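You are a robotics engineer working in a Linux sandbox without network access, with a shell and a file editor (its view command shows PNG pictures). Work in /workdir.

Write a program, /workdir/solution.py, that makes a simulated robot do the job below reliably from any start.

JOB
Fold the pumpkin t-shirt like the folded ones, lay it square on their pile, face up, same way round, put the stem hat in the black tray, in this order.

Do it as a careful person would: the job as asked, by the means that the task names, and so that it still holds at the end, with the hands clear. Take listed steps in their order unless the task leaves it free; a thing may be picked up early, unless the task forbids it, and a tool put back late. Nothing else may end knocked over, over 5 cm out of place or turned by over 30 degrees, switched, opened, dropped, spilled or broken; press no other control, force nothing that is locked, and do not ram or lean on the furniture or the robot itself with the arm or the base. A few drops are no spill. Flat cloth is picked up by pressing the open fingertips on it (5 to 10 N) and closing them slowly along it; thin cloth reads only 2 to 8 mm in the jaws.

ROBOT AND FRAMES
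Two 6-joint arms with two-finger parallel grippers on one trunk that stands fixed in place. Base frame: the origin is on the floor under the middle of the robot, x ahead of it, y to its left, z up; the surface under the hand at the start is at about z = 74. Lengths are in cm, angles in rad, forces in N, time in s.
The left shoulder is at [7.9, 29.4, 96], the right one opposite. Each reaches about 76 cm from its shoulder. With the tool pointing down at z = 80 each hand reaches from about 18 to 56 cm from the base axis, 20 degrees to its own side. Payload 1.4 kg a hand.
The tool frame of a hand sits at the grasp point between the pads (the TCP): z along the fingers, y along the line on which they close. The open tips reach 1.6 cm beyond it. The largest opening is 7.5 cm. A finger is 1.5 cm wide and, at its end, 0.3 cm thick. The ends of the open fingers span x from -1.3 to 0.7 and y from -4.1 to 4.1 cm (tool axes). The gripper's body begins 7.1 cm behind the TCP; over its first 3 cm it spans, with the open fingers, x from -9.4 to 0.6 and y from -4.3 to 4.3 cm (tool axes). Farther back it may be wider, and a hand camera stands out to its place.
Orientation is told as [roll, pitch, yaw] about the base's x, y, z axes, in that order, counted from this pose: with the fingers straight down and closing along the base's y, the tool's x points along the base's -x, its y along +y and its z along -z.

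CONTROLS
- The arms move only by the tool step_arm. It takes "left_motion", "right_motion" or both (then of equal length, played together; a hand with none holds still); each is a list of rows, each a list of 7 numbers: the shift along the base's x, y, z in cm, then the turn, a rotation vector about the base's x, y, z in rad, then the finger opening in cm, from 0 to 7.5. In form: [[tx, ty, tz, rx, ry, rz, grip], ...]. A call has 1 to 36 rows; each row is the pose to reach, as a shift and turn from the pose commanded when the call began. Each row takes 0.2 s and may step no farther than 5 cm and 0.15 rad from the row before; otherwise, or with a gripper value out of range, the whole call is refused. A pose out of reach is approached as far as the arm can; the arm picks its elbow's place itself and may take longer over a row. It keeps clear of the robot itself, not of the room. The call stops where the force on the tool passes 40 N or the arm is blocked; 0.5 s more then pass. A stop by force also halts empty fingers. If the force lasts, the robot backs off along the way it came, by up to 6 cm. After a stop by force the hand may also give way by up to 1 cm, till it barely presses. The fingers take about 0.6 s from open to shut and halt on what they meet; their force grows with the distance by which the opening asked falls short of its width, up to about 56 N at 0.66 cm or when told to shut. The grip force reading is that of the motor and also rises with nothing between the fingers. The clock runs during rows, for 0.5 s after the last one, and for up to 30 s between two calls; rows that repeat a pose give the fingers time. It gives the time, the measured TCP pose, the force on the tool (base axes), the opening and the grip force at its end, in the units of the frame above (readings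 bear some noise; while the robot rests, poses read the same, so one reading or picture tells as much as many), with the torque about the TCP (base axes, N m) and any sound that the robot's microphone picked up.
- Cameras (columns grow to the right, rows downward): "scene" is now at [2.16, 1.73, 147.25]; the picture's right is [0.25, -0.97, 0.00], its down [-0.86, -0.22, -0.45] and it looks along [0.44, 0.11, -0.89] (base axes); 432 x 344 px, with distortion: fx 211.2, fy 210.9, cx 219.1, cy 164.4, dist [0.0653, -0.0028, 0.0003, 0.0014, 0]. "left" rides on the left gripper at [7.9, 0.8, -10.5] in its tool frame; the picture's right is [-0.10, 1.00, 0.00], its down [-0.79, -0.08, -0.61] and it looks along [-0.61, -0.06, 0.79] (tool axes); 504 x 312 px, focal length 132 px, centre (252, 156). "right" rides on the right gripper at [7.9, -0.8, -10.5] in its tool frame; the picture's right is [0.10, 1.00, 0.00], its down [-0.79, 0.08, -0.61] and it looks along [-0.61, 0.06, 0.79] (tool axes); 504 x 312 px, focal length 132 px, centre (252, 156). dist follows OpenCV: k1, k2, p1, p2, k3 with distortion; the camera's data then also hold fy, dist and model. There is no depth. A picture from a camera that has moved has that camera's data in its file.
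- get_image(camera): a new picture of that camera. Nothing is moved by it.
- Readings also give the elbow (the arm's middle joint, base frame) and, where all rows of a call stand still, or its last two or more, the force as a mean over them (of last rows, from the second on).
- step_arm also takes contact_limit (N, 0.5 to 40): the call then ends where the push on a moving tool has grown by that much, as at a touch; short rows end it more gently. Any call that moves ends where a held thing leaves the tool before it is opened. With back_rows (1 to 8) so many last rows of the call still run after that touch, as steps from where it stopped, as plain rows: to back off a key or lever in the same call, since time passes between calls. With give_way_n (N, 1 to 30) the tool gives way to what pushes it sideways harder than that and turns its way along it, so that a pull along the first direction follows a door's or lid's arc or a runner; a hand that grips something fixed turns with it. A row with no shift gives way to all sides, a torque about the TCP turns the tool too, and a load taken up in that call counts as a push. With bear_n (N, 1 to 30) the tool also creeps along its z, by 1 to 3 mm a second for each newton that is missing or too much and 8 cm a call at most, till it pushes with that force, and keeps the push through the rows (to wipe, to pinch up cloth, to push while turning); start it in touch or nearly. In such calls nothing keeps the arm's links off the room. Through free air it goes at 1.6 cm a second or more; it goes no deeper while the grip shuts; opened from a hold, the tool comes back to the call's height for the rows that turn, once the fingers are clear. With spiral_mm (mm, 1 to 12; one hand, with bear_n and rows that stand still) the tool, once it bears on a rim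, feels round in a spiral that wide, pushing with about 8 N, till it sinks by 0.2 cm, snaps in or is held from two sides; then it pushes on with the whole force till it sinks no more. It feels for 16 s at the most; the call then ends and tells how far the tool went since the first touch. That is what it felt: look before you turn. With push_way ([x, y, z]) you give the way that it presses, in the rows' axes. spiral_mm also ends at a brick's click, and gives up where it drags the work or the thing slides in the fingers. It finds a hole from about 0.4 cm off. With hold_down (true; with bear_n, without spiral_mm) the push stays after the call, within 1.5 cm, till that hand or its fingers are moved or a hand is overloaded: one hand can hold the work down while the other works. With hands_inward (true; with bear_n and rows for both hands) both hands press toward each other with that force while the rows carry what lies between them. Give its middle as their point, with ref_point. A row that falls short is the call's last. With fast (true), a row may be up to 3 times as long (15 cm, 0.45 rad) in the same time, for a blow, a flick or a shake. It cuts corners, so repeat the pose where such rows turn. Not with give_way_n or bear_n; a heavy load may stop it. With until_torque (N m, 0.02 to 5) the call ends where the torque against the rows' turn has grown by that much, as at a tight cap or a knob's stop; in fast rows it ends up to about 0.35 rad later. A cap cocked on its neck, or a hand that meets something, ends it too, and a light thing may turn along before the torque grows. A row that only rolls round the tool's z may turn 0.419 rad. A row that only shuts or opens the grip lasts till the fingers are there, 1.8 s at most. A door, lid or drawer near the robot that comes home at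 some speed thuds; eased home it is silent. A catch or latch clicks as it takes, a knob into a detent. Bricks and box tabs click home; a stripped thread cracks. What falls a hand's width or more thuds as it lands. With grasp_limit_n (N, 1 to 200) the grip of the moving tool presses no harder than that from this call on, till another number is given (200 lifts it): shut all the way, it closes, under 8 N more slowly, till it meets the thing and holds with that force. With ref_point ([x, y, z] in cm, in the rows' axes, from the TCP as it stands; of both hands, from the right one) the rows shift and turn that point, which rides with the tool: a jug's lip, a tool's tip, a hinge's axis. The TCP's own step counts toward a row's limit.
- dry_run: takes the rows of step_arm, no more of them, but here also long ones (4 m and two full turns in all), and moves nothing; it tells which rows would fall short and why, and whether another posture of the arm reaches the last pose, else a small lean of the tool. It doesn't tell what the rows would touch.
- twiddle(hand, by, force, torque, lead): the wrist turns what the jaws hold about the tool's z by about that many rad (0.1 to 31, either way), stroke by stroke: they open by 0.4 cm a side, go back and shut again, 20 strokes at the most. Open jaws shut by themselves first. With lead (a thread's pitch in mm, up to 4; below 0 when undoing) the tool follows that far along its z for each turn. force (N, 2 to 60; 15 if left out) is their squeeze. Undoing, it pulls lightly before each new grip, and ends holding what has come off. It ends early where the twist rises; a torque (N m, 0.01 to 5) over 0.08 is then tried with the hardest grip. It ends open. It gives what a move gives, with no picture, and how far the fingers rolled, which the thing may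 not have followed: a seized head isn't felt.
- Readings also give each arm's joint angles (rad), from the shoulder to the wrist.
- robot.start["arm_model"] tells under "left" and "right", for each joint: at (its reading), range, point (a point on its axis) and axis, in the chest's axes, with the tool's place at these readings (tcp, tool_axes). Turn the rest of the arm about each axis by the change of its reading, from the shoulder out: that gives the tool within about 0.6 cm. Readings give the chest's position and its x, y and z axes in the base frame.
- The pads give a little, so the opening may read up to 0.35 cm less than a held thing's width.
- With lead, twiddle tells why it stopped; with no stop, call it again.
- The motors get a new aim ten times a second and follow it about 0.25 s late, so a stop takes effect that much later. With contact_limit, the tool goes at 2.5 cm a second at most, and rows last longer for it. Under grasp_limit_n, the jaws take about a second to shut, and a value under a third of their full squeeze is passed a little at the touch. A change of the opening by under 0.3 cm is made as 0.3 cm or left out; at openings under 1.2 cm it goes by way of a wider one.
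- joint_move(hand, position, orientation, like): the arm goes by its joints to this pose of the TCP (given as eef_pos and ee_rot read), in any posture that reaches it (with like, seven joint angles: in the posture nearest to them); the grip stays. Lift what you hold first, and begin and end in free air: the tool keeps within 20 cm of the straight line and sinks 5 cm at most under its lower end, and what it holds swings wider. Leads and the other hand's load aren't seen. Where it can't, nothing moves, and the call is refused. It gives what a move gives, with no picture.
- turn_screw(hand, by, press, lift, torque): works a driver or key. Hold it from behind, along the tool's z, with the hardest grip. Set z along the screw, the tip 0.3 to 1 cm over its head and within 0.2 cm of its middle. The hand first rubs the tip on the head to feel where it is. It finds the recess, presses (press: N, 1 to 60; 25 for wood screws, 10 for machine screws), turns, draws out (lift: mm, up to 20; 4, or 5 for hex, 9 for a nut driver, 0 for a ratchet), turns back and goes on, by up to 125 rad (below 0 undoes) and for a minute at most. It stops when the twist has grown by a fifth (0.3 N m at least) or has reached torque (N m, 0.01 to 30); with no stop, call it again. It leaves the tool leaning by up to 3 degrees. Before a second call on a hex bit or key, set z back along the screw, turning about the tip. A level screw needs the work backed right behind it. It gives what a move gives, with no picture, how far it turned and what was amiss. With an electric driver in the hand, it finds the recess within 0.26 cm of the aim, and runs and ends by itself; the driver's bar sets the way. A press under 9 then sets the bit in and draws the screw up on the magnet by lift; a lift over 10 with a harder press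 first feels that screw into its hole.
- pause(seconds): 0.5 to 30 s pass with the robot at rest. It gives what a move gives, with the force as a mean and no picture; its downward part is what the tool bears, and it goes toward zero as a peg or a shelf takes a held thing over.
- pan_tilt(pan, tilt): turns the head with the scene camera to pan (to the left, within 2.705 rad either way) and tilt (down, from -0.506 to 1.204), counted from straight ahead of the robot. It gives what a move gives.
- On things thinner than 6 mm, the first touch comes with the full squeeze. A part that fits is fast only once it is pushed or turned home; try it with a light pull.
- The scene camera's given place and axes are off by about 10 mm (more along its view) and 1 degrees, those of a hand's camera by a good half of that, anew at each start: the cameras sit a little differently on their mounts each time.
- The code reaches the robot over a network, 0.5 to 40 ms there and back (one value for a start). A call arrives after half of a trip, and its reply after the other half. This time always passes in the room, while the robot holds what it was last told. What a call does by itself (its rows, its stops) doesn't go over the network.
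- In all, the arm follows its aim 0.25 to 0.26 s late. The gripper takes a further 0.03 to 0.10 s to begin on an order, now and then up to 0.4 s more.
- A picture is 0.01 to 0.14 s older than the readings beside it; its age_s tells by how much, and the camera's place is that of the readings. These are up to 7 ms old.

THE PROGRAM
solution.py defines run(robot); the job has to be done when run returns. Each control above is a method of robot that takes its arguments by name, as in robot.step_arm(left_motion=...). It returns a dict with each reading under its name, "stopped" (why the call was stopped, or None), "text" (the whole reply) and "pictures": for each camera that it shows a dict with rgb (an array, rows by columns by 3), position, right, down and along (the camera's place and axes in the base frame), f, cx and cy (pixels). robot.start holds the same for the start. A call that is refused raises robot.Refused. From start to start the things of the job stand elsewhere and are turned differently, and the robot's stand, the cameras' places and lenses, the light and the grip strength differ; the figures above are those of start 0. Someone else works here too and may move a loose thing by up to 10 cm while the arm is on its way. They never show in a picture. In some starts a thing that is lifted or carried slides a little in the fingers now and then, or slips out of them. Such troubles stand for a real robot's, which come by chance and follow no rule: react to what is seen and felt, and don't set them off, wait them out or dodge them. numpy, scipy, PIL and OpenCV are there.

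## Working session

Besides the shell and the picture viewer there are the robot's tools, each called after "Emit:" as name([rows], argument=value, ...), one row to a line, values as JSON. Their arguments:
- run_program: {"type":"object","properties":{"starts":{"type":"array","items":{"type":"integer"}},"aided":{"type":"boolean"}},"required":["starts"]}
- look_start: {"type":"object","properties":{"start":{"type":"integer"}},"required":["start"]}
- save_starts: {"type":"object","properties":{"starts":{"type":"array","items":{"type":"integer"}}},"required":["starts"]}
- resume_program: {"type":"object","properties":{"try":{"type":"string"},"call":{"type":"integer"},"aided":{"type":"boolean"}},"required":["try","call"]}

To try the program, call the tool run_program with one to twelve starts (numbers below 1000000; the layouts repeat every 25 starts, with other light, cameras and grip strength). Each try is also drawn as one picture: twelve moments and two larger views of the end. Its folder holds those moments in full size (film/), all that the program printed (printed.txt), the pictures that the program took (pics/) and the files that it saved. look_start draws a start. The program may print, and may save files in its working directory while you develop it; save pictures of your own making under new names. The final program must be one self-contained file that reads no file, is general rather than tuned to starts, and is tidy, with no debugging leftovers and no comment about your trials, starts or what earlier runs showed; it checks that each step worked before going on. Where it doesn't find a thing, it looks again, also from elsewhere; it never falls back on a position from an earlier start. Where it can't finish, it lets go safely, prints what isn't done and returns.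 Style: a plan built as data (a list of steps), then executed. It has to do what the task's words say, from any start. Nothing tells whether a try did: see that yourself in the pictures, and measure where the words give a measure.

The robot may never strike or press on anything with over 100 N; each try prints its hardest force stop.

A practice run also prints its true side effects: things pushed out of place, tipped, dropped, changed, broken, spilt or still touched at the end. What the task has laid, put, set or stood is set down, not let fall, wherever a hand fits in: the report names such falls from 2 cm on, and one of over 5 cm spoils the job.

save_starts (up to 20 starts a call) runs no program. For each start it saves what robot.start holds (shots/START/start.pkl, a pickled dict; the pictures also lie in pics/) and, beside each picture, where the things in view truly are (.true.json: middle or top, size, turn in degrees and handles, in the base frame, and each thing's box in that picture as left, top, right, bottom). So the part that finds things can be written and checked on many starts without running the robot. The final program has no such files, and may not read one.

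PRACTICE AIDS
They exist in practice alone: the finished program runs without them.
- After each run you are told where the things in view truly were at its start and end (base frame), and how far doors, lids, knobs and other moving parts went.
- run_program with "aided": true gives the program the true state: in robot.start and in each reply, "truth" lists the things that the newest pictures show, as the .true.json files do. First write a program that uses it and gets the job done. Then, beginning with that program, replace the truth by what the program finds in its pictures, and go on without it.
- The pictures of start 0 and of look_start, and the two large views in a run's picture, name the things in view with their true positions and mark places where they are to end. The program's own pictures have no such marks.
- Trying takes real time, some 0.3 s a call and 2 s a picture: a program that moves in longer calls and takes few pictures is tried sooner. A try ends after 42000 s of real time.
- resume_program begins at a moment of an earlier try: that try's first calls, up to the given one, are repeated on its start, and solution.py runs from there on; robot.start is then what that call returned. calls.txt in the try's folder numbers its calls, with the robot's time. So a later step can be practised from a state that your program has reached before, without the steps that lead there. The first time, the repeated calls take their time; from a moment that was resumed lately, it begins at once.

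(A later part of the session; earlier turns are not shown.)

View /workdir/v/s0_scene.png

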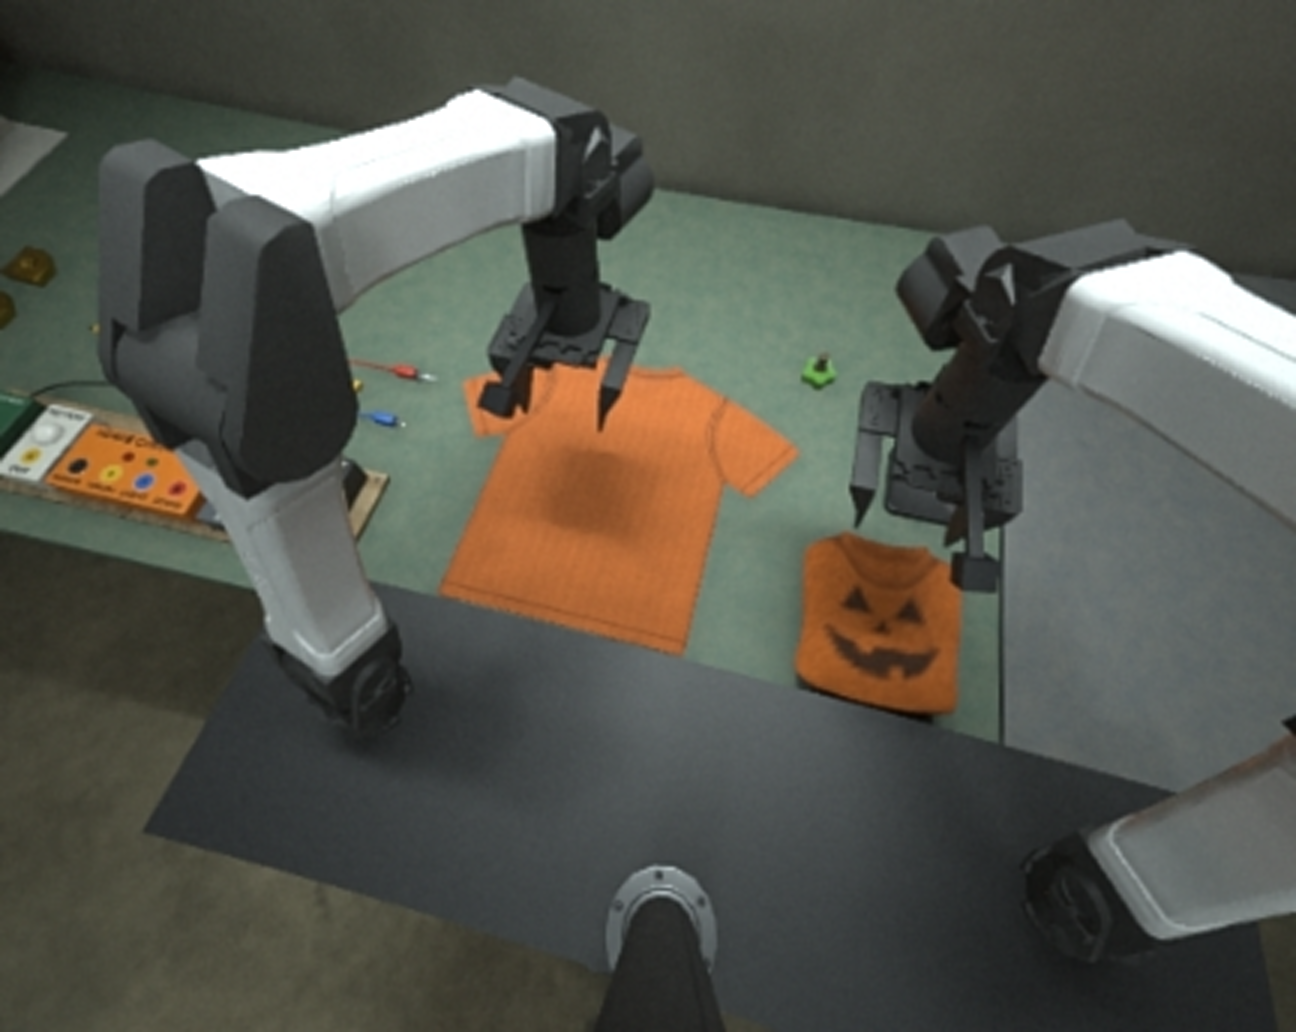

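View /workdir/v/s0_left.png

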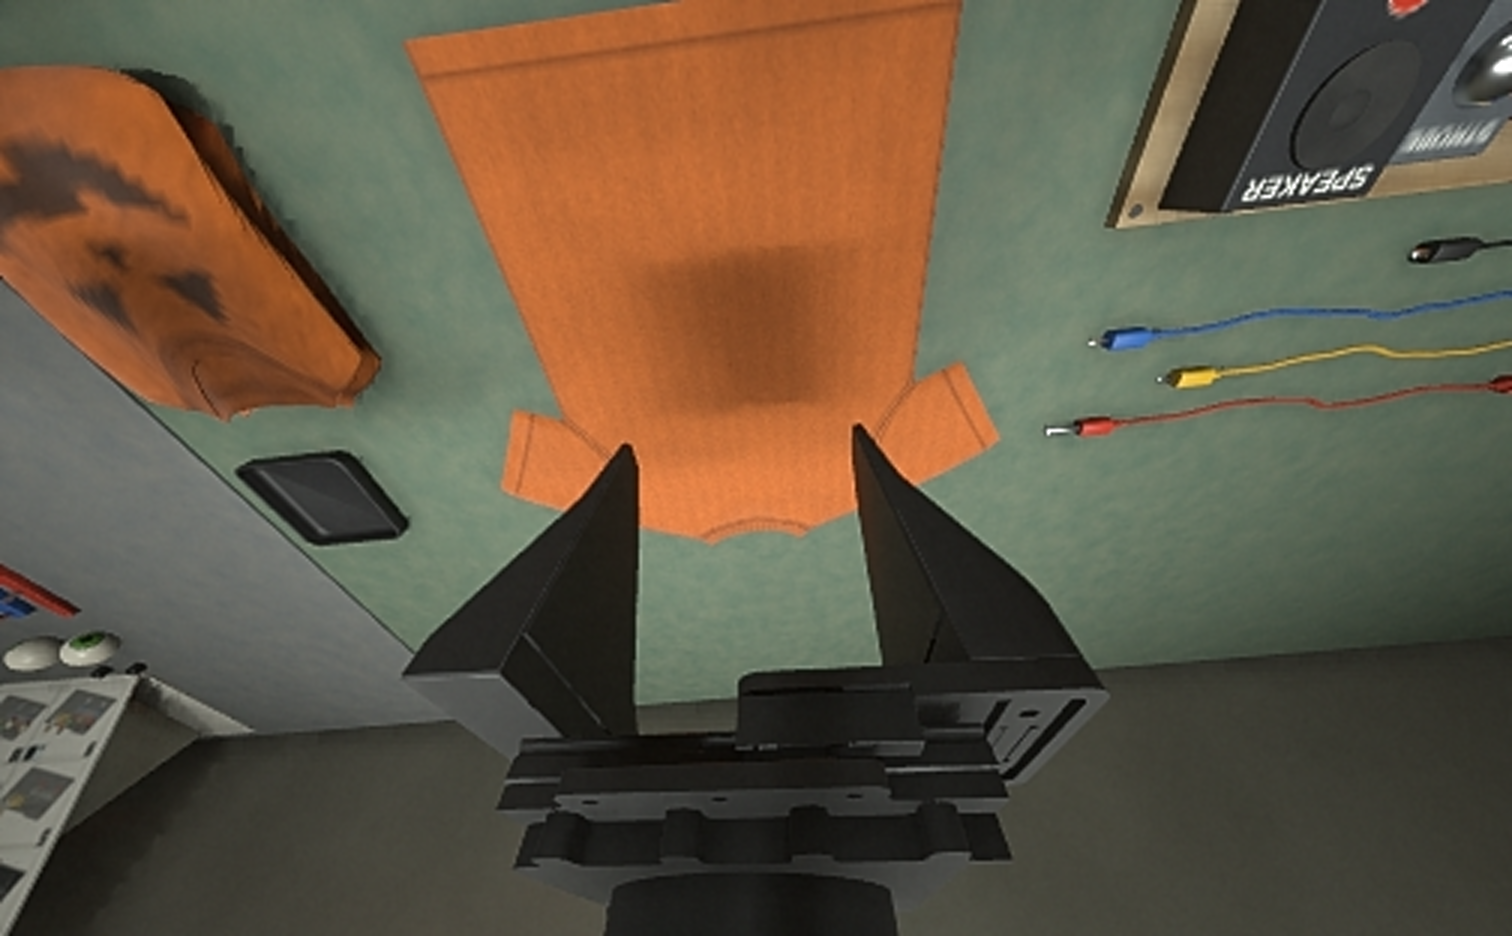

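```bash
mkdir -p /workdir/dev && cd /workdir/dev && cat > kin.py <<'EOF'
import numpy as np, pickle
from scipy.spatial.transform import Rotation as Rot
from scipy.optimize import least_squares
S=pickle.load(open('/workdir/shots/0/start.pkl','rb'))
M=S['arm_model']
R0=np.diag([-1.,1,-1])
def fk(side,q):
    m=M[side]; R=np.eye(3); t=np.zeros(3)
    for i in range(7):
        a=np.array(m['axis'][i]); 
        if not a.any(): continue
        p=np.array(m['point'][i]); Ri=Rot.from_rotvec(a/np.linalg.norm(a)*(q[i]-m['at'][i])).as_matrix()
        t=t+R@(p-Ri@p); R=R@Ri
    return R@np.array(m['tcp'])+t+[0,0,96], R@np.array(m['tool_axes']).T
def ik(side,p,R,q0=None):
    m=M[side]; idx=[0,1,3,4,5,6]
    lo=np.array(m['range'])[idx,0]; hi=np.array(m['range'])[idx,1]
    def full(x): q=np.zeros(7); q[idx]=x; return q
    def f(x):
        P,Q=fk(side,full(x)); return np.r_[P-p,20*Rot.from_matrix(Q@R.T).as_rotvec()]
    x0=np.array(m['at'] if q0 is None else q0)[idx]
    r=least_squares(f,np.clip(x0,lo+1e-3,hi-1e-3),bounds=(lo,hi),max_nfev=60)
    return full(r.x),np.linalg.norm(r.fun)
def pose(side,p,yaw,tilt):
    "yaw about z, then lean the fingers outward from the shoulder by tilt"
    sh=np.array([6,30 if side=='left' else -30]); d=np.array(p[:2])-sh; d=d/np.linalg.norm(d)
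    ax=np.array([d[1],-d[0],0])
    return Rot.from_rotvec(ax*tilt).as_matrix()@Rot.from_euler('z',yaw).as_matrix()@R0
if __name__=='__main__':
    for z in (75.6,85,95,105,118):
      for rel in (0,1.57):
        out=[]
        for tilt in (0,15,30,45,60,75,90):
            ok=[]
            q=None
            for r in np.arange(10,80,2.):
                p=np.array([6+r,30,z]); qq,e=ik('left',p,pose('left',p,rel,np.radians(tilt)),q)
                if e<0.2: ok.append(r); q=qq
            out.append(f"{tilt}:{min(ok) if ok else None}-{max(ok) if ok else None}")
        print(z,rel,out)
EOF
time python3 kin.py
python3 - <<'EOF'
import pickle,numpy as np
# plate edges from several starts' scene cameras
for i in range(12):
    s=pickle.load(open(f'/workdir/shots/{i}/start.pkl','rb'));p=s['pictures']['scene']
    print(i,p['position'],p['f'],p['cx'],p['cy'],p['dist'],s['head pan, tilt'],s['left_eef_pos'],s['right_eef_pos'],s['pictures']['left']['f'])
EOF
```

```text
75.6 0 ['0:10.0-48.0', '15:12.0-54.0', '30:18.0-62.0', '45:26.0-66.0', '60:32.0-72.0', '75:46.0-74.0', '90:58.0-74.0']
75.6 1.57 ['0:10.0-52.0', '15:16.0-58.0', '30:22.0-64.0', '45:26.0-70.0', '60:10.0-12.0', '75:10.0-74.0', '90:10.0-16.0']
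85 0 ['0:10.0-46.0', '15:10.0-54.0', '30:10.0-60.0', '45:14.0-66.0', '60:28.0-72.0', '75:34.0-74.0', '90:52.0-76.0']
85 1.57 ['0:10.0-52.0', '15:10.0-58.0', '30:10.0-64.0', '45:10.0-70.0', '60:10.0-74.0', '75:10.0-14.0', '90:10.0-16.0']
95 0 ['0:10.0-42.0', '15:10.0-50.0', '30:10.0-56.0', '45:10.0-64.0', '60:12.0-70.0', '75:22.0-74.0', '90:34.0-76.0']
95 1.57 ['0:10.0-46.0', '15:10.0-54.0', '30:10.0-60.0', '45:12.0-68.0', '60:14.0-72.0', '75:16.0-76.0', '90:10.0-16.0']
105 0 ['0:None-None', '15:12.0-40.0', '30:10.0-50.0', '45:10.0-58.0', '60:10.0-66.0', '75:16.0-72.0', '90:22.0-76.0']
105 1.57 ['0:None-None', '15:14.0-46.0', '30:12.0-56.0', '45:14.0-62.0', '60:16.0-70.0', '75:16.0-74.0', '90:22.0-76.0']
118 0 ['0:None-None', '15:None-None', '30:None-None', '45:14.0-46.0', '60:10.0-56.0', '75:10.0-64.0', '90:10.0-70.0']
118 1.57 ['0:None-None', '15:None-None', '30:28.0-38.0', '45:18.0-52.0', '60:18.0-60.0', '75:10.0-68.0', '90:18.0-72.0']
0 [  2.16   1.73 147.25] 211.2 219.1 164.4 [ 0.0653 -0.0028  0.0003  0.0014  0.    ] [0.25, 1.103] [34.67, 19.33, 95.37] [30.56, -13.38, 95.29] 132.1
1 [  2.46   2.21 147.63] 227.2 219.1 164.4 [ 0.0653 -0.0028  0.0003  0.0014  0.    ] [0.304, 1.051] [34.67, 18.91, 97.27] [36.07, -47.13, 95.32] 132.1
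2 [  2.11   0.78 147.07] 177.9 219.1 164.4 [ 0.0653 -0.0028  0.0003  0.0014  0.    ] [0.115, 1.129] [32.34, 7.89, 95.4] [35.59, -16.96, 95.34] 132.1
3 [  2.6    0.17 147.46] 223.0 219.1 164.4 [ 0.0653 -0.0028  0.0003  0.0014  0.    ] [0.023, 1.073] [32.31, 8.32, 95.37] [31.19, -24.25, 102.57] 132.1
4 [  2.36  -0.16 147.23] 192.6 219.1 164.4 [ 0.0653 -0.0028  0.0003  0.0014  0.    ] [-0.023, 1.105] [31.17, 10.98, 95.28] [32.2, -22.28, 95.26] 132.1
5 [  1.65   2.19 146.97] 220.3 219.1 164.4 [ 0.0653 -0.0028  0.0003  0.0014  0.    ] [0.337, 1.143] [29.98, 14.47, 98.47] [26.55, -45.7, 101.11] 132.1
6 [  2.47   1.08 147.41] 189.5 219.1 164.4 [ 0.0653 -0.0028  0.0003  0.0014  0.    ] [0.152, 1.08] [35.44, 17.27, 95.35] [26.65, -45.53, 99.7] 132.1
7 [  1.34   2.5  146.83] 177.4 219.1 164.4 [ 0.0653 -0.0028  0.0003  0.0014  0.    ] [0.398, 1.164] [32.59, 22.1, 98.15] [31.7, -10.37, 97.7] 132.1
8 [  2.44   0.8  147.34] 164.3 219.1 164.4 [ 0.0653 -0.0028  0.0003  0.0014  0.    ] [0.112, 1.089] [30.68, 13.4, 100.59] [29.46, -15.62, 101.16] 132.1
9 [  0.57   3.31 146.61] 161.0 219.1 164.4 [ 0.0653 -0.0028  0.0003  0.0014  0.    ] [0.569, 1.201] [36.84, 21.8, 95.25] [36.09, -47.12, 95.38] 132.1
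10 [  2.48   1.16 147.43] 218.8 219.1 164.4 [ 0.0653 -0.0028  0.0003  0.0014  0.    ] [0.162, 1.077] [30.88, 12.43, 95.29] [28.29, -17.68, 100.68] 132.1
11 [2.5700e+00 1.4000e-01 1.4742e+02] 226.6 219.1 164.4 [ 0.0653 -0.0028  0.0003  0.0014  0.    ] [0.019, 1.079] [26.98, 3.66, 99.74] [33.89, -20.21, 95.28] 132.1
real	1m0.344s
user	0m59.166s
sys	0m0.172s
```

```bash
cd /workdir/dev && cat > lib0.py <<'EOF'
import numpy as np, cv2, pickle, time
from scipy.spatial.transform import Rotation as Rot, Slerp
R0=np.diag([-1.,1,-1])
SH={'left':np.array([6.,30]),'right':np.array([6.,-30])}
def A(x): return np.array(x,float)
def orient(side,p,yaw=0.,tilt=0.,toward=None):
    d=A(p[:2])-SH[side] if toward is None else A(toward); d=d/np.linalg.norm(d)
    return Rot.from_rotvec(A([d[1],-d[0],0])*tilt).as_matrix()@Rot.from_euler('z',yaw).as_matrix()@R0
class Bot:
    def __init__(s,robot):
        s.r=robot; s.last=robot.start; s.n=0
        s.grip={h:min(7.5,max(0,s.last[h+'_opening'])) for h in SH}
        for h in SH:
            if s.grip[h]<1.5: s.grip[h]=0.
        s.cmd={h:s.pose(h) for h in SH}
    def pose(s,h):
        return A(s.last[h+'_eef_pos']),Rot.from_euler('xyz',s.last[h+'_ee_rot']).as_matrix()@R0
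    def log(s,tag=''):
        l=s.last
        print(f"[{l['time_s']:.1f}] {tag}",'STOP:'+str(l['stopped']) if l['stopped'] else '')
        for h in SH: print('    ',h,l[h+'_eef_pos'],l[h+'_ee_rot'],'F',l[h+'_force'],'o',l[h+'_opening'],l[h+'_finger_force'],'cmd',np.round(s.cmd[h][0],2))
    def rows(s,paths,tag='',**kw):
        "paths: hand -> list of (p,R,grip)"
        n=len(next(iter(paths.values())))
        for a in range(0,n,36):
            m={}
            for h,path in paths.items():
                p0,Q0=s.cmd[h]
                m[h+'_motion']=[[*map(float,p-p0),*map(float,Rot.from_matrix(Q@Q0.T).as_rotvec()),float(g)] for p,Q,g in path[a:a+36]]
            s.last=s.r.step_arm(**m,**kw)
            for h,path in paths.items():
                p,Q,g=path[a:a+36][-1]; s.grip[h]=g
                s.cmd[h]=s.pose(h) if s.last['stopped'] or 'bear_n' in kw else (p,Q)
            s.log(tag)
            if s.last['stopped']: break
        return s.last
    def go(s,tag='',step=4.,turn=.13,**way):
        "way: hand -> list of (p,R,grip) waypoints; None keeps"
        kw={k:way.pop(k) for k in list(way) if k not in SH}
        cur={h:(*s.cmd[h],s.grip[h]) for h in way}; paths={h:[] for h in way}
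        for i in range(max(len(w) for w in way.values())):
            nxt={}
            for h,w in way.items():
                t=w[min(i,len(w)-1)]
                nxt[h]=tuple(c if v is None else (A(v) if k<2 else v) for k,(v,c) in enumerate(zip(t,cur[h])))
            n=max(1,*[int(np.ceil(max(np.linalg.norm(nxt[h][0]-cur[h][0])/step,Rot.from_matrix(nxt[h][1]@cur[h][1].T).magnitude()/turn))) for h in way])
            for h in way:
                rv=Rot.from_matrix(nxt[h][1]@cur[h][1].T).as_rotvec()
                for k in range(1,n+1):
                    f=k/n
                    paths[h].append((cur[h][0]+(nxt[h][0]-cur[h][0])*f,Rot.from_rotvec(rv*f).as_matrix()@cur[h][1],cur[h][2]+(nxt[h][2]-cur[h][2])*f))
            cur=nxt
        return s.rows(paths,tag,**kw)
    def pic(s,cam,name):
        r=s.r.get_image(camera=cam); p=r['pictures'][cam]
        pickle.dump((p,{k:v for k,v in r.items() if k!='pictures'},{k:v for k,v in s.last.items() if k!='pictures'}),open(f'p_{name}.pkl','wb'))
        for t in r.get('truth',[]) or []:
            if isinstance(t,dict) and t.get('name')=='pumpkin t-shirt': print(name,t)
        return r
def truth(r,name):
    t=r['truth']; t=t['things'] if isinstance(t,dict) else t
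    return [x for x in t if x['name']==name][0]
EOF
cat > e1.py <<'EOF'
def run(robot):
    b=Bot(robot)
    print(robot.start['truth'])
    sh=truth(robot.start,'pumpkin t-shirt')
    b.go('park',left=[([25,52,100],orient('left',[25,52],.8,.3),7.5)],right=[([25,-52,100],orient('right',[25,-52],-.8,.3),7.5)])
    print(b.last['text']); print(b.last['pictures'].keys())
    r=robot.pan_tilt(pan=0.,tilt=1.05); print(r['text'], r['pictures'].keys())
    b.pic('scene','a')
    c=A(sh['own_corners'][1])
    p=c+[3,-1.0,0]
    R=orient('left',p,0,0)
    b.go('over',left=[([p[0]+6,p[1],90],R,4.),([p[0],p[1],79],R,4.)])
    b.pic('left','b')
    b.go('touch',left=[([p[0],p[1],74],R,4.)],step=.5,contact_limit=5)
    print(b.last['text'])
    P,Q=b.cmd['left']
    b.rows({'left':[(P,Q,g) for g in [4,4,4,4,3.5,3,2.5,2,1.5,1,.5,0,0,0]]},'pinch',bear_n=7)
    print(b.last['text'])
    b.pic('left','c')
    b.go('lift',left=[(b.cmd['left'][0]+[0,-2,5],None,0)],step=1.5)
    b.pic('left','d'); b.pic('scene','d2')
    b.go('fold',left=[([p[0],p[1]-6,80.5],None,0),([p[0],p[1]-10.5,77],None,0)],step=1.5)
    b.pic('left','e'); b.pic('scene','e2')
    b.go('open',left=[(None,None,3),(None,None,3),(None,None,3),([p[0],p[1]-11,86],None,3)],step=2)
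    b.pic('left','f')
    b.go('park',left=[([25,52,100],orient('left',[25,52],.8,.3),7.5)])
    b.pic('scene','g')
EOF
cat lib0.py e1.py > ../solution.py
```

```text
(no output)
```

Emit:
run_program(starts=[4], aided=true)

```text
start 4: the program ran to its end; ended at 19 s after 18 calls; force stops 0; side effects: none; picture: runs/003_start4/film.png
truly, at the start (base frame, cm): pumpkin t-shirt middle [40.0, 9.7, 74.2], its own corners (two of the hem, then the upper outer ends) [[19.6, -5.5, 74.2], [19.4, 24.6, 74.2], [49.9, 32.8, 74.3], [50.2, -13.2, 74.3]], the middle of its top edge [58.0, 9.8, 74.2], 100% lying open; stem hat middle [55.1, -15.7, 76.3], turned -140.0 degrees; tray top [47.7, -31.5, 74.4], turned -90.0 degrees; folded pumpkin t-shirt middle [28.1, -23.9, 77.0], turned -92.0 degrees; folded pumpkin t-shirt middle [28.7, -24.6, 75.0], turned -94.0 degrees; black tray middle [47.7, -31.5, 74.9], turned -90.0 degrees; blue plug middle [40.2, 39.6, 74.7], turned 90.0 degrees; red plug middle [48.2, 39.3, 74.7], turned 90.0 degrees; yellow plug middle [44.2, 46.6, 74.7], turned 90.0 degrees
truly, at the end (base frame, cm): pumpkin t-shirt middle [38.0, 9.5, 74.5], its own corners (two of the hem, then the upper outer ends) [[18.2, -4.3, 74.2], [18.4, 12.9, 76.1], [43.0, 31.0, 74.1], [49.1, -12.2, 74.3]], the middle of its top edge [56.0, 11.2, 74.2], 88% lying open; stem hat middle [55.1, -15.7, 76.3], turned -140.0 degrees; tray top [47.7, -31.5, 74.4], turned -90.0 degrees; black plug middle [36.2, 60.3, 74.7], turned 90.0 degrees; blue plug middle [40.2, 39.6, 74.7], turned 90.0 degrees; yellow plug middle [44.2, 46.6, 74.7], turned 90.0 degrees; black lead middle [35.5, 74.6, 74.6]; red plug middle [48.2, 39.3, 74.7], turned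 90.0 degrees; folded pumpkin t-shirt middle [28.1, -23.9, 77.0], turned -92.0 degrees; folded pumpkin t-shirt middle [28.7, -24.6, 75.0], turned -94.0 degrees; black tray middle [47.7, -31.5, 74.9], turned -90.0 degrees
rs': [[48.1, 33.4, 74.2], [19.6, 22.7, 79.3], [18.2, -4.1, 74.2], [48.9, -12.5, 74.3]], 'top_z': 79.9, 'own_corners': [[18.2, -4.1, 74.2], [19.6, 22.7, 79.3], [48.1, 33.4, 74.2], [48.9, -12.5, 74.3]], 'lies_open': 1.0, 'neck': [56.7, 10.6, 74.2]}
d2 {'name': 'pumpkin t-shirt', 'centre': [38.7, 10.4, 74.5], 'corners': [[48.1, 33.4, 74.2], [19.6, 22.7, 79.3], [18.2, -4.1, 74.2], [48.9, -12.5, 74.3]], 'top_z': 79.9, 'own_corners': [[18.2, -4.1, 74.2], [19.6, 22.7, 79.3], [48.1, 33.4, 74.2], [48.9, -12.5, 74.3]], 'lies_open': 1.0, 'neck': [56.7, 10.6, 74.2]}
[13.4] fold 
     left [21.89, 13.38, 76.77] [0.0, 0.009, -0.003] F [-1.3, 1.6, 0.5] o 0.3 53.0 cmd [22.4 13.1 77. ]
     right [24.92, -51.87, 100.02] [-0.026, -0.293, -0.798] F [-0.6, -0.7, 0.3] o 7.5 0.1 cmd [ 25. -52. 100.]
e {'name': 'pumpkin t-shirt', 'centre': [38.0, 9.4, 74.5], 'corners': [[41.8, 31.4, 74.3], [18.2, -4.3, 74.2], [48.1, -13.0, 74.3], [57.1, 16.4, 74.2]], 'top_z': 77.1, 'own_corners': [[18.2, -4.3, 74.2], [19.4, 14.2, 76.1], [43.0, 31.0, 74.2], [49.1, -12.2, 74.3]], 'lies_open': 0.88, 'neck': [56.0, 11.2, 74.2]}
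e2 {'name': 'pumpkin t-shirt', 'centre': [38.0, 9.4, 74.5], 'corners': [[41.8, 31.4, 74.3], [18.2, -4.3, 74.2], [48.1, -13.0, 74.3], [57.1, 16.4, 74.2]], 'top_z': 77.1, 'own_corners': [[18.2, -4.3, 74.2], [19.4, 14.2, 76.1], [43.0, 31.0, 74.2], [49.1, -12.2, 74.3]], 'lies_open': 0.88, 'neck': [56.0, 11.2, 74.2]}
[15.7] open 
     left [22.14, 12.82, 85.31] [0.004, 0.012, -0.007] F [0.1, 0.0, -0.3] o 3.0 0.0 cmd [22.4 12.6 86. ]
     right [24.92, -51.87, 100.02] [-0.026, -0.293, -0.798] F [-0.4, 0.6, -0.5] o 7.5 0.0 cmd [ 25. -52. 100.]
f {'name': 'pumpkin t-shirt', 'centre': [38.0, 9.5, 74.5], 'corners': [[41.8, 31.4, 74.2], [18.2, -4.3, 74.2], [48.1, -13.0, 74.3], [57.1, 16.3, 74.2]], 'top_z': 77.2, 'own_corners': [[18.2, -4.3, 74.2], [18.4, 12.9, 76.1], [43.0, 31.0, 74.1], [49.1, -12.2, 74.3]], 'lies_open': 0.88, 'neck': [56.0, 11.2, 74.2]}
[18.5] park 
     left [24.68, 51.95, 99.44] [0.024, -0.299, 0.805] F [-1.6, -1.3, -0.8] o 7.5 0.1 cmd [ 25.  52. 100.]
     right [24.93, -51.86, 100.02] [-0.026, -0.293, -0.798] F [0.2, 0.3, 0.3] o 7.5 0.0 cmd [ 25. -52. 100.]
g {'name': 'pumpkin t-shirt', 'centre': [38.0, 9.5, 74.5], 'corners': [[41.8, 31.4, 74.2], [18.2, -4.3, 74.2], [48.1, -13.0, 74.3], [57.1, 16.3, 74.2]], 'top_z': 77.2, 'own_corners': [[18.2, -4.3, 74.2], [18.4, 12.9, 76.1], [43.0, 31.0, 74.1], [49.1, -12.2, 74.3]], 'lies_open': 0.88, 'neck': [56.0, 11.2, 74.2]}
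```

```bash
cd /workdir; ls runs/003_start4 runs/003_start4/film runs/003_start4/pics; cat runs/003_start4/calls.txt; grep -v "^[a-g]2\? {" runs/003_start4/printed.txt | cut -c1-260 | sed -n 2,90p
```

```text
runs/003_start4:
calls.txt
film
film.png
p_a.pkl
p_b.pkl
p_c.pkl
p_d.pkl
p_d2.pkl
p_e.pkl
p_e2.pkl
p_f.pkl
p_g.pkl
pics
printed.txt
solution.py

runs/003_start4/film:
00_0s.png
01_4s.png
02_4s.png
03_9s.png
04_11s.png
05_11s.png
06_13s.png
07_13s.png
08_18s.png
09_19s.png
10_19s.png
11_19s.png

runs/003_start4/pics:
000_left.json
000_left.png
000_right.json
000_right.png
000_scene.json
000_scene.png
003_scene.json
003_scene.png
005_left.json
005_left.png
009_left.json
009_left.png
011_left.json
011_left.png
012_scene.json
012_scene.png
014_left.json
014_left.png
015_scene.json
015_scene.png
017_left.json
017_left.png
020_scene.json
020_scene.png
1 2.8 s step_arm
2 3.8 s pan_tilt
3 3.8 s get_image
4 6.8 s step_arm
5 6.8 s get_image
6 9.1 s step_arm
7 10.1 s step_arm
8 10.1 s get_image
9 11.4 s step_arm
10 11.4 s get_image
11 11.4 s get_image
12 13.4 s step_arm
13 13.4 s get_image
14 13.4 s get_image
15 15.7 s step_arm
16 15.8 s get_image
17 18.5 s step_arm
18 18.5 s get_image
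[2.8] park 
     left [24.72, 51.62, 99.78] [0.023, -0.293, 0.803] F [-1.0, -1.1, -0.9] o 7.5 0.1 cmd [ 25.  52. 100.]
     right [24.9, -51.83, 99.99] [-0.026, -0.291, -0.798] F [-1.6, 1.8, -1.7] o 7.5 0.0 cmd [ 25. -52. 100.]
time_s: 2.8
left_eef_pos: [24.72, 51.62, 99.78]
left_ee_rot: [0.023, -0.293, 0.803]
left_force: [-1.0, -1.1, -0.9]
left_wrist_torque: [-0.04, 0.03, -0.02]
left_opening: 7.5
left_finger_force: 0.1
left_joint angles: [-0.845, -0.049, 0.0, 1.792, 1.105, 1.583, -0.04]
left_elbow: [6.48, 30.5, 122.38]
right_eef_pos: [24.9, -51.83, 99.99]
right_ee_rot: [-0.026, -0.291, -0.798]
right_force: [-1.6, 1.8, -1.7]
right_wrist_torque: [0.01, 0.01, 0.0]
right_opening: 7.5
right_finger_force: 0.0
right_joint angles: [-0.843, -0.038, 0.0, 1.773, 1.114, 1.583, -0.044]
right_elbow: [6.69, -30.78, 122.4]
left joints allow a turn about the tool's z of: [2.094, -2.269]
right joints allow a turn about the tool's z of: [2.269, -2.094]
chest position: [0.01, -0.01, 95.99]
chest axes: [[1.0, 0.0, 0.0], [0.0, 1.0, 0.0], [0.0, 0.0, 1.0]]
head pan, tilt: [-0.023, 1.105]
dict_keys([])
time_s: 3.8
left_eef_pos: [24.68, 51.67, 99.78]
left_ee_rot: [0.023, -0.293, 0.801]
left_force: [-0.4, -0.4, -0.3]
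left_wrist_torque: [-0.02, 0.04, -0.01]
left_opening: 7.5
left_finger_force: 0.2
left_joint angles: [-0.846, -0.051, 0.0, 1.792, 1.105, 1.58, -0.044]
left_elbow: [6.48, 30.5, 122.38]
right_eef_pos: [24.89, -51.87, 100.0]
right_ee_rot: [-0.026, -0.291, -0.799]
right_force: [-0.3, -0.1, -0.4]
right_wrist_torque: [-0.01, 0.01, -0.01]
right_opening: 7.5
right_finger_force: 0.1
right_joint angles: [-0.845, -0.037, 0.0, 1.773, 1.112, 1.583, -0.044]
right_elbow: [6.69, -30.78, 122.4]
chest position: [0.01, -0.01, 95.99]
chest axes: [[1.0, 0.0, 0.0], [0.0, 1.0, 0.0], [0.0, 0.0, 1.0]]
head pan, tilt: [-0.002, 1.052] dict_keys([])
[6.8] over 
     left [22.81, 23.49, 79.16] [0.0, -0.009, -0.002] F [-0.4, 0.9, 1.2] o 3.99 0.0 cmd [22.4 23.6 79. ]
     right [24.9, -51.88, 100.01] [-0.026, -0.293, -0.799] F [-0.2, 0.5, -0.8] o 7.5 0.0 cmd [ 25. -52. 100.]
[9.1] touch STOP:stopped in row 9 (left hand): the force on the tool changed by as much as was asked; the commanded pose now lies on the row's line, as far along as the tool got
     left [22.64, 23.53, 75.82] [0.0, -0.007, -0.002] F [0.0, -0.9, 1.9] o 3.99 0.1 cmd [22.64 23.53 75.82]
     right [24.91, -51.87, 100.02] [-0.026, -0.293, -0.798] F [0.0, 0.0, -0.4] o 7.5 0.1 cmd [ 25. -52. 100.]
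time_s: 9.1
left_eef_pos: [22.64, 23.53, 75.82]
left_ee_rot: [0.0, -0.007, -0.002]
left_force: [0.0, -0.9, 1.9]
left_wrist_torque: [-0.02, 0.0, -0.01]
left_opening: 3.99
left_finger_force: 0.1
left_joint angles: [0.3, 0.264, 0.0, 2.576, 0.295, 1.574, 0.3]
left_elbow: [14.5, 27.39, 121.52]
left hand out of reach, approached as far as the arm can: row 8 (row 8: the arm would meet the robot's body; short by 0.4 cm and 0.0 rad)
right_eef_pos: [24.91, -51.87, 100.02]
right_ee_rot: [-0.026, -0.293, -0.798]
right_force: [0.0, 0.0, -0.4]
right_wrist_torque: [-0.01, 0.0, 0.05]
right_opening: 7.5
right_finger_force: 0.1
right_joint angles: [-0.843, -0.037, 0.0, 1.773, 1.114, 1.585, -0.044]
right_elbow: [6.69, -30.78, 122.4]
left joints allow a turn about the tool's z of: [1.571, -1.571]
chest position: [0.01, -0.01, 95.99]
chest axes: [[1.0, 0.0, 0.0], [0.0, 1.0, 0.0], [0.0, 0.0, 1.0]]
head pan, tilt: [0.0, 1.052]
stopped in row 9 (left hand): the force on the tool changed by as much as was asked; the commanded pose now lies on the row's line, as far along as the tool got
[10.1] pinch 
     left [22.64, 23.51, 75.78] [0.0, -0.007, -0.002] F [-1.3, 1.4, 7.8] o 3.99 0.1 cmd [22.64 23.51 75.78]
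     right [24.92, -51.87, 100.02] [-0.026, -0.293, -0.798] F [0.1, 0.2, -0.4] o 7.5 0.0 cmd [ 25. -52. 100.]
time_s: 10.1
left_eef_pos: [22.64, 23.51, 75.78]
left_ee_rot: [0.0, -0.007, -0.002]
left_force: [-1.3, 1.4, 7.8]
left_mean force: [-0.02, 0.73, 6.09]
left_wrist_torque: [-0.14, -0.05, -0.01]
left_opening: 3.99
left_finger_force: 0.1
left_joint angles: [0.3, 0.265, 0.0, 2.578, 0.291, 1.573, 0.298]
left_elbow: [14.5, 27.39, 121.52]
left hand out of reach, approached as far as the arm can: row 2 (row 2: the arm would meet the robot's body; short by 0.0 cm and 0.0 rad)
```

View /workdir/runs/003_start4/film.png

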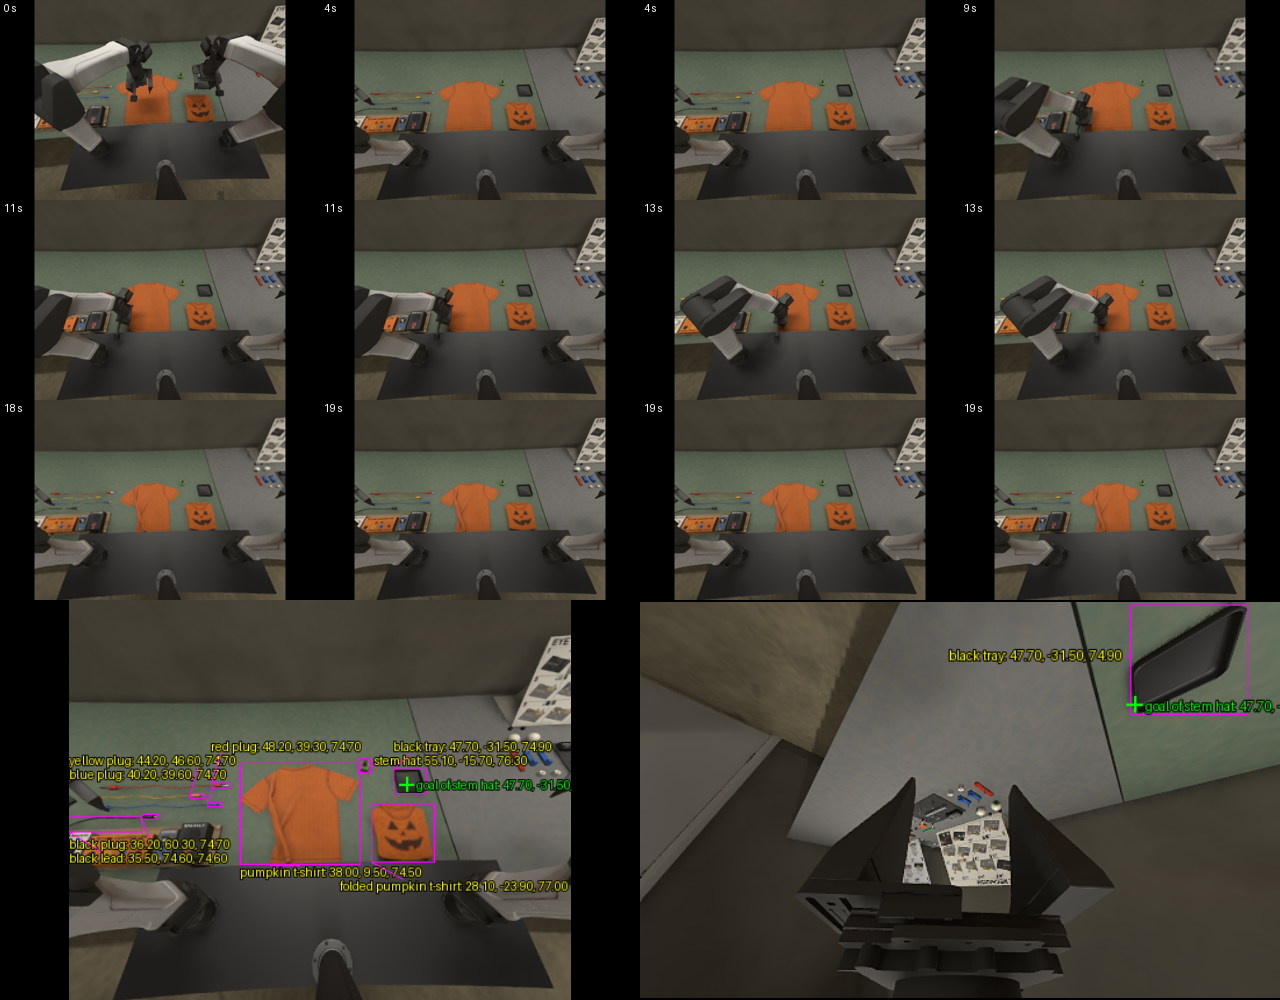

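```bash
cd /workdir/dev && cat > view.py <<'EOF'
import numpy as np, cv2, pickle, sys, glob, os
def project(p,P):
    d=np.asarray(P,float)-p['position']; z=d@p['along']; x=d@p['right']/z; y=d@p['down']/z
    if 'dist' in p:
        k1,k2,p1,p2,k3=p['dist']; r=x*x+y*y; s=1+k1*r+k2*r*r+k3*r**3
        x,y=x*s+2*p1*x*y+p2*(r+2*x*x),y*s+p1*(r+2*y*y)+2*p2*x*y
    u=p['cx']+p['f']*x; v=p['cy']+p.get('fy',p['f'])*y
    return np.where(z>0,u,-1),np.where(z>0,v,-1)
def top(p,z=74.3,x=(12,72),y=(-42,52),s=8,grid=True):
    X,Y=np.meshgrid(np.arange(x[1],x[0],-1/s),np.arange(y[1],y[0],-1/s),indexing='ij')
    u,v=project(p,np.stack([X,Y,np.full_like(X,z)],-1))
    im=cv2.remap(np.ascontiguousarray(p['rgb'][:,:,::-1]),u.astype('f4'),v.astype('f4'),cv2.INTER_CUBIC)
    if grid:
        for a in range(int(np.ceil(x[0]/10))*10,x[1],10):
            cv2.putText(im,str(a),(0,int((x[1]-a)*s)+4),0,.4,(255,255,255),1)
            for b in range(int(np.ceil(y[0]/10))*10,y[1],10):
                cv2.drawMarker(im,(int((y[1]-b)*s),int((x[1]-a)*s)),(255,255,255),0,5)
                cv2.putText(im,str(b),(int((y[1]-b)*s)-8,10),0,.4,(255,255,255),1)
    return im
def tile(ims,n):
    h=max(i.shape[0] for i in ims); w=max(i.shape[1] for i in ims)
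    ims=[cv2.copyMakeBorder(i,0,h-i.shape[0]+2,0,w-i.shape[1]+2,0) for i in ims]
    while len(ims)%n: ims.append(np.zeros_like(ims[0]))
    return np.vstack([np.hstack(ims[i:i+n]) for i in range(0,len(ims),n)])
def load(run,name):
    d=glob.glob(f'/workdir/runs/{int(run):03d}_*')[0]
    return pickle.load(open(f'{d}/p_{name}.pkl','rb'))
if __name__=='__main__':
    # view.py run cols name[:t] ...   (t: top view)
    run=sys.argv[1]; ims=[]
    for n in sys.argv[3:]:
        name,*o=n.split(':'); p,r,_=load(run,name)
        if o and o[0]=='t':
            im=top(p,z=float(o[1]) if len(o)>1 else 74.3,s=5.4)
            for t in r.get('truth',[]):
                if t['name']=='pumpkin t-shirt':
                    for c in t['own_corners']+[t['neck']]: cv2.circle(im,(int((52-c[1])*5.4),int((72-c[0])*5.4)),2,(255,0,0),-1)
        elif o and o[0]=='z': im=cv2.resize(p['rgb'][60:216,126:378,::-1],None,fx=2,fy=2,interpolation=cv2.INTER_CUBIC)
        else: im=np.ascontiguousarray(p['rgb'][:,:,::-1])
        im=cv2.convertScaleAbs(im,alpha=1.25)
        cv2.putText(im,name,(20,im.shape[0]-8),0,.6,(0,255,255),1); ims.append(im)
    cv2.imwrite('/workdir/v/o.png',tile(ims,int(sys.argv[2])))
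EOF
python3 view.py 3 3 a:t b c d e f d2:t e2:t g:t; grep -A2 "lift" ../runs/003_start4/printed.txt | cut -c1-200
```

```text
[11.4] lift 
     left [22.14, 21.68, 80.18] [-0.005, 0.011, -0.004] F [0.6, -0.1, -0.9] o 0.3 53.0 cmd [22.64 21.51 80.78]
     right [24.92, -51.87, 100.02] [-0.026, -0.293, -0.798] F [-0.6, -0.4, 0.2] o 7.5 0.1 cmd [ 25. -52. 100.]
```

View /workdir/v/o.png

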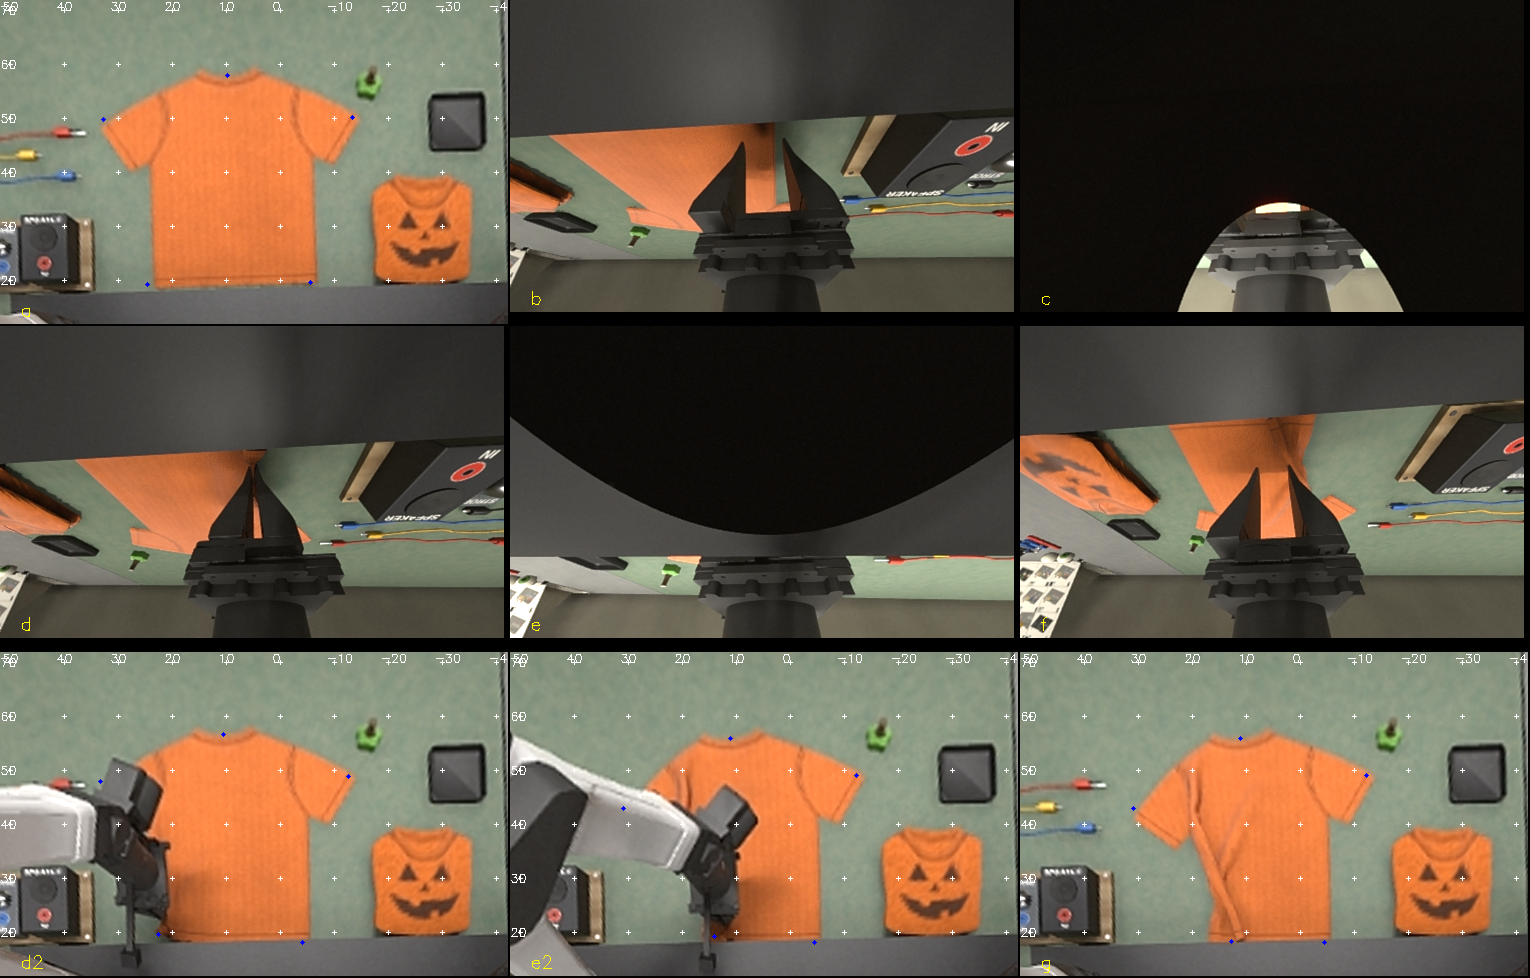

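```bash
cd /workdir/dev; which gcc g++ cc clang tcc rustc go; python3 -m pip list 2>/dev/null; python3 -c "
import cv2
print(cv2.imread('/workdir/runs/003_start4/film/08_18s.png').shape)
from view import *
p,_,_=load(3,'g'); a=top(p,x=(15,62),y=(-8,36),s=16)
p,_,_=load(3,'f'); b=cv2.resize(p['rgb'][70:200,180:340,::-1],None,fx=5,fy=5,interpolation=cv2.INTER_CUBIC)
cv2.imwrite('/workdir/v/o.png',tile([a,cv2.convertScaleAbs(b,alpha=1.4)],2))
"
```

```text
(400, 640, 3)which: no gcc in (/usr/local/sbin:/usr/local/bin:/usr/sbin:/usr/bin:/sbin:/bin)
which: no g++ in (/usr/local/sbin:/usr/local/bin:/usr/sbin:/usr/bin:/sbin:/bin)
which: no cc in (/usr/local/sbin:/usr/local/bin:/usr/sbin:/usr/bin:/sbin:/bin)
which: no clang in (/usr/local/sbin:/usr/local/bin:/usr/sbin:/usr/bin:/sbin:/bin)
which: no tcc in (/usr/local/sbin:/usr/local/bin:/usr/sbin:/usr/bin:/sbin:/bin)
which: no rustc in (/usr/local/sbin:/usr/local/bin:/usr/sbin:/usr/bin:/sbin:/bin)
which: no go in (/usr/local/sbin:/usr/local/bin:/usr/sbin:/usr/bin:/sbin:/bin)
```

View /workdir/v/o.png

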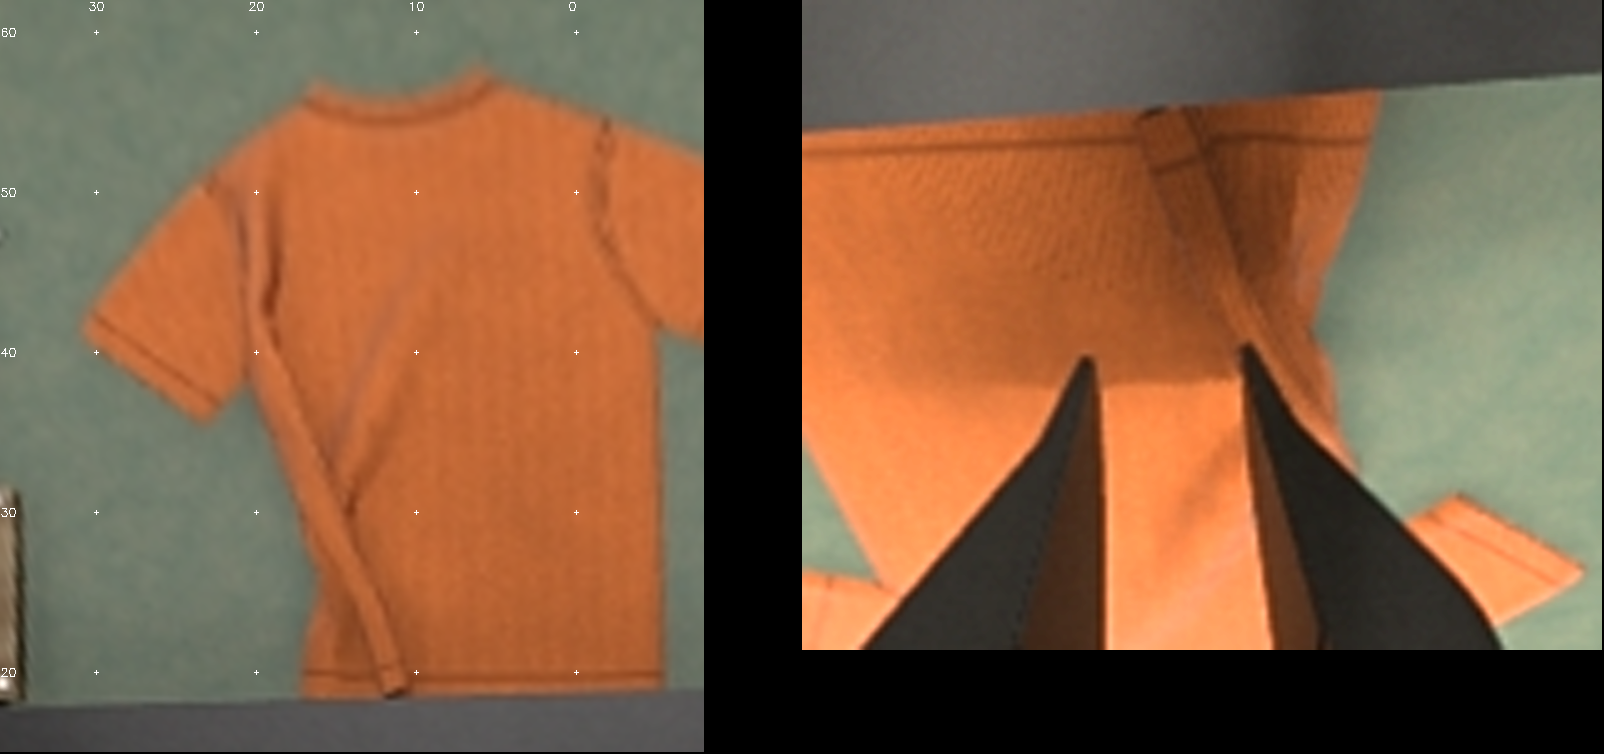

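```bash
cd /workdir; ls . dev runs
```

```text
.:
dev
pics
runs
shots
solution.py
start0
v

dev:
e1.py
kin.py
lib0.py
view.py

runs:
002_start1
003_start4
```

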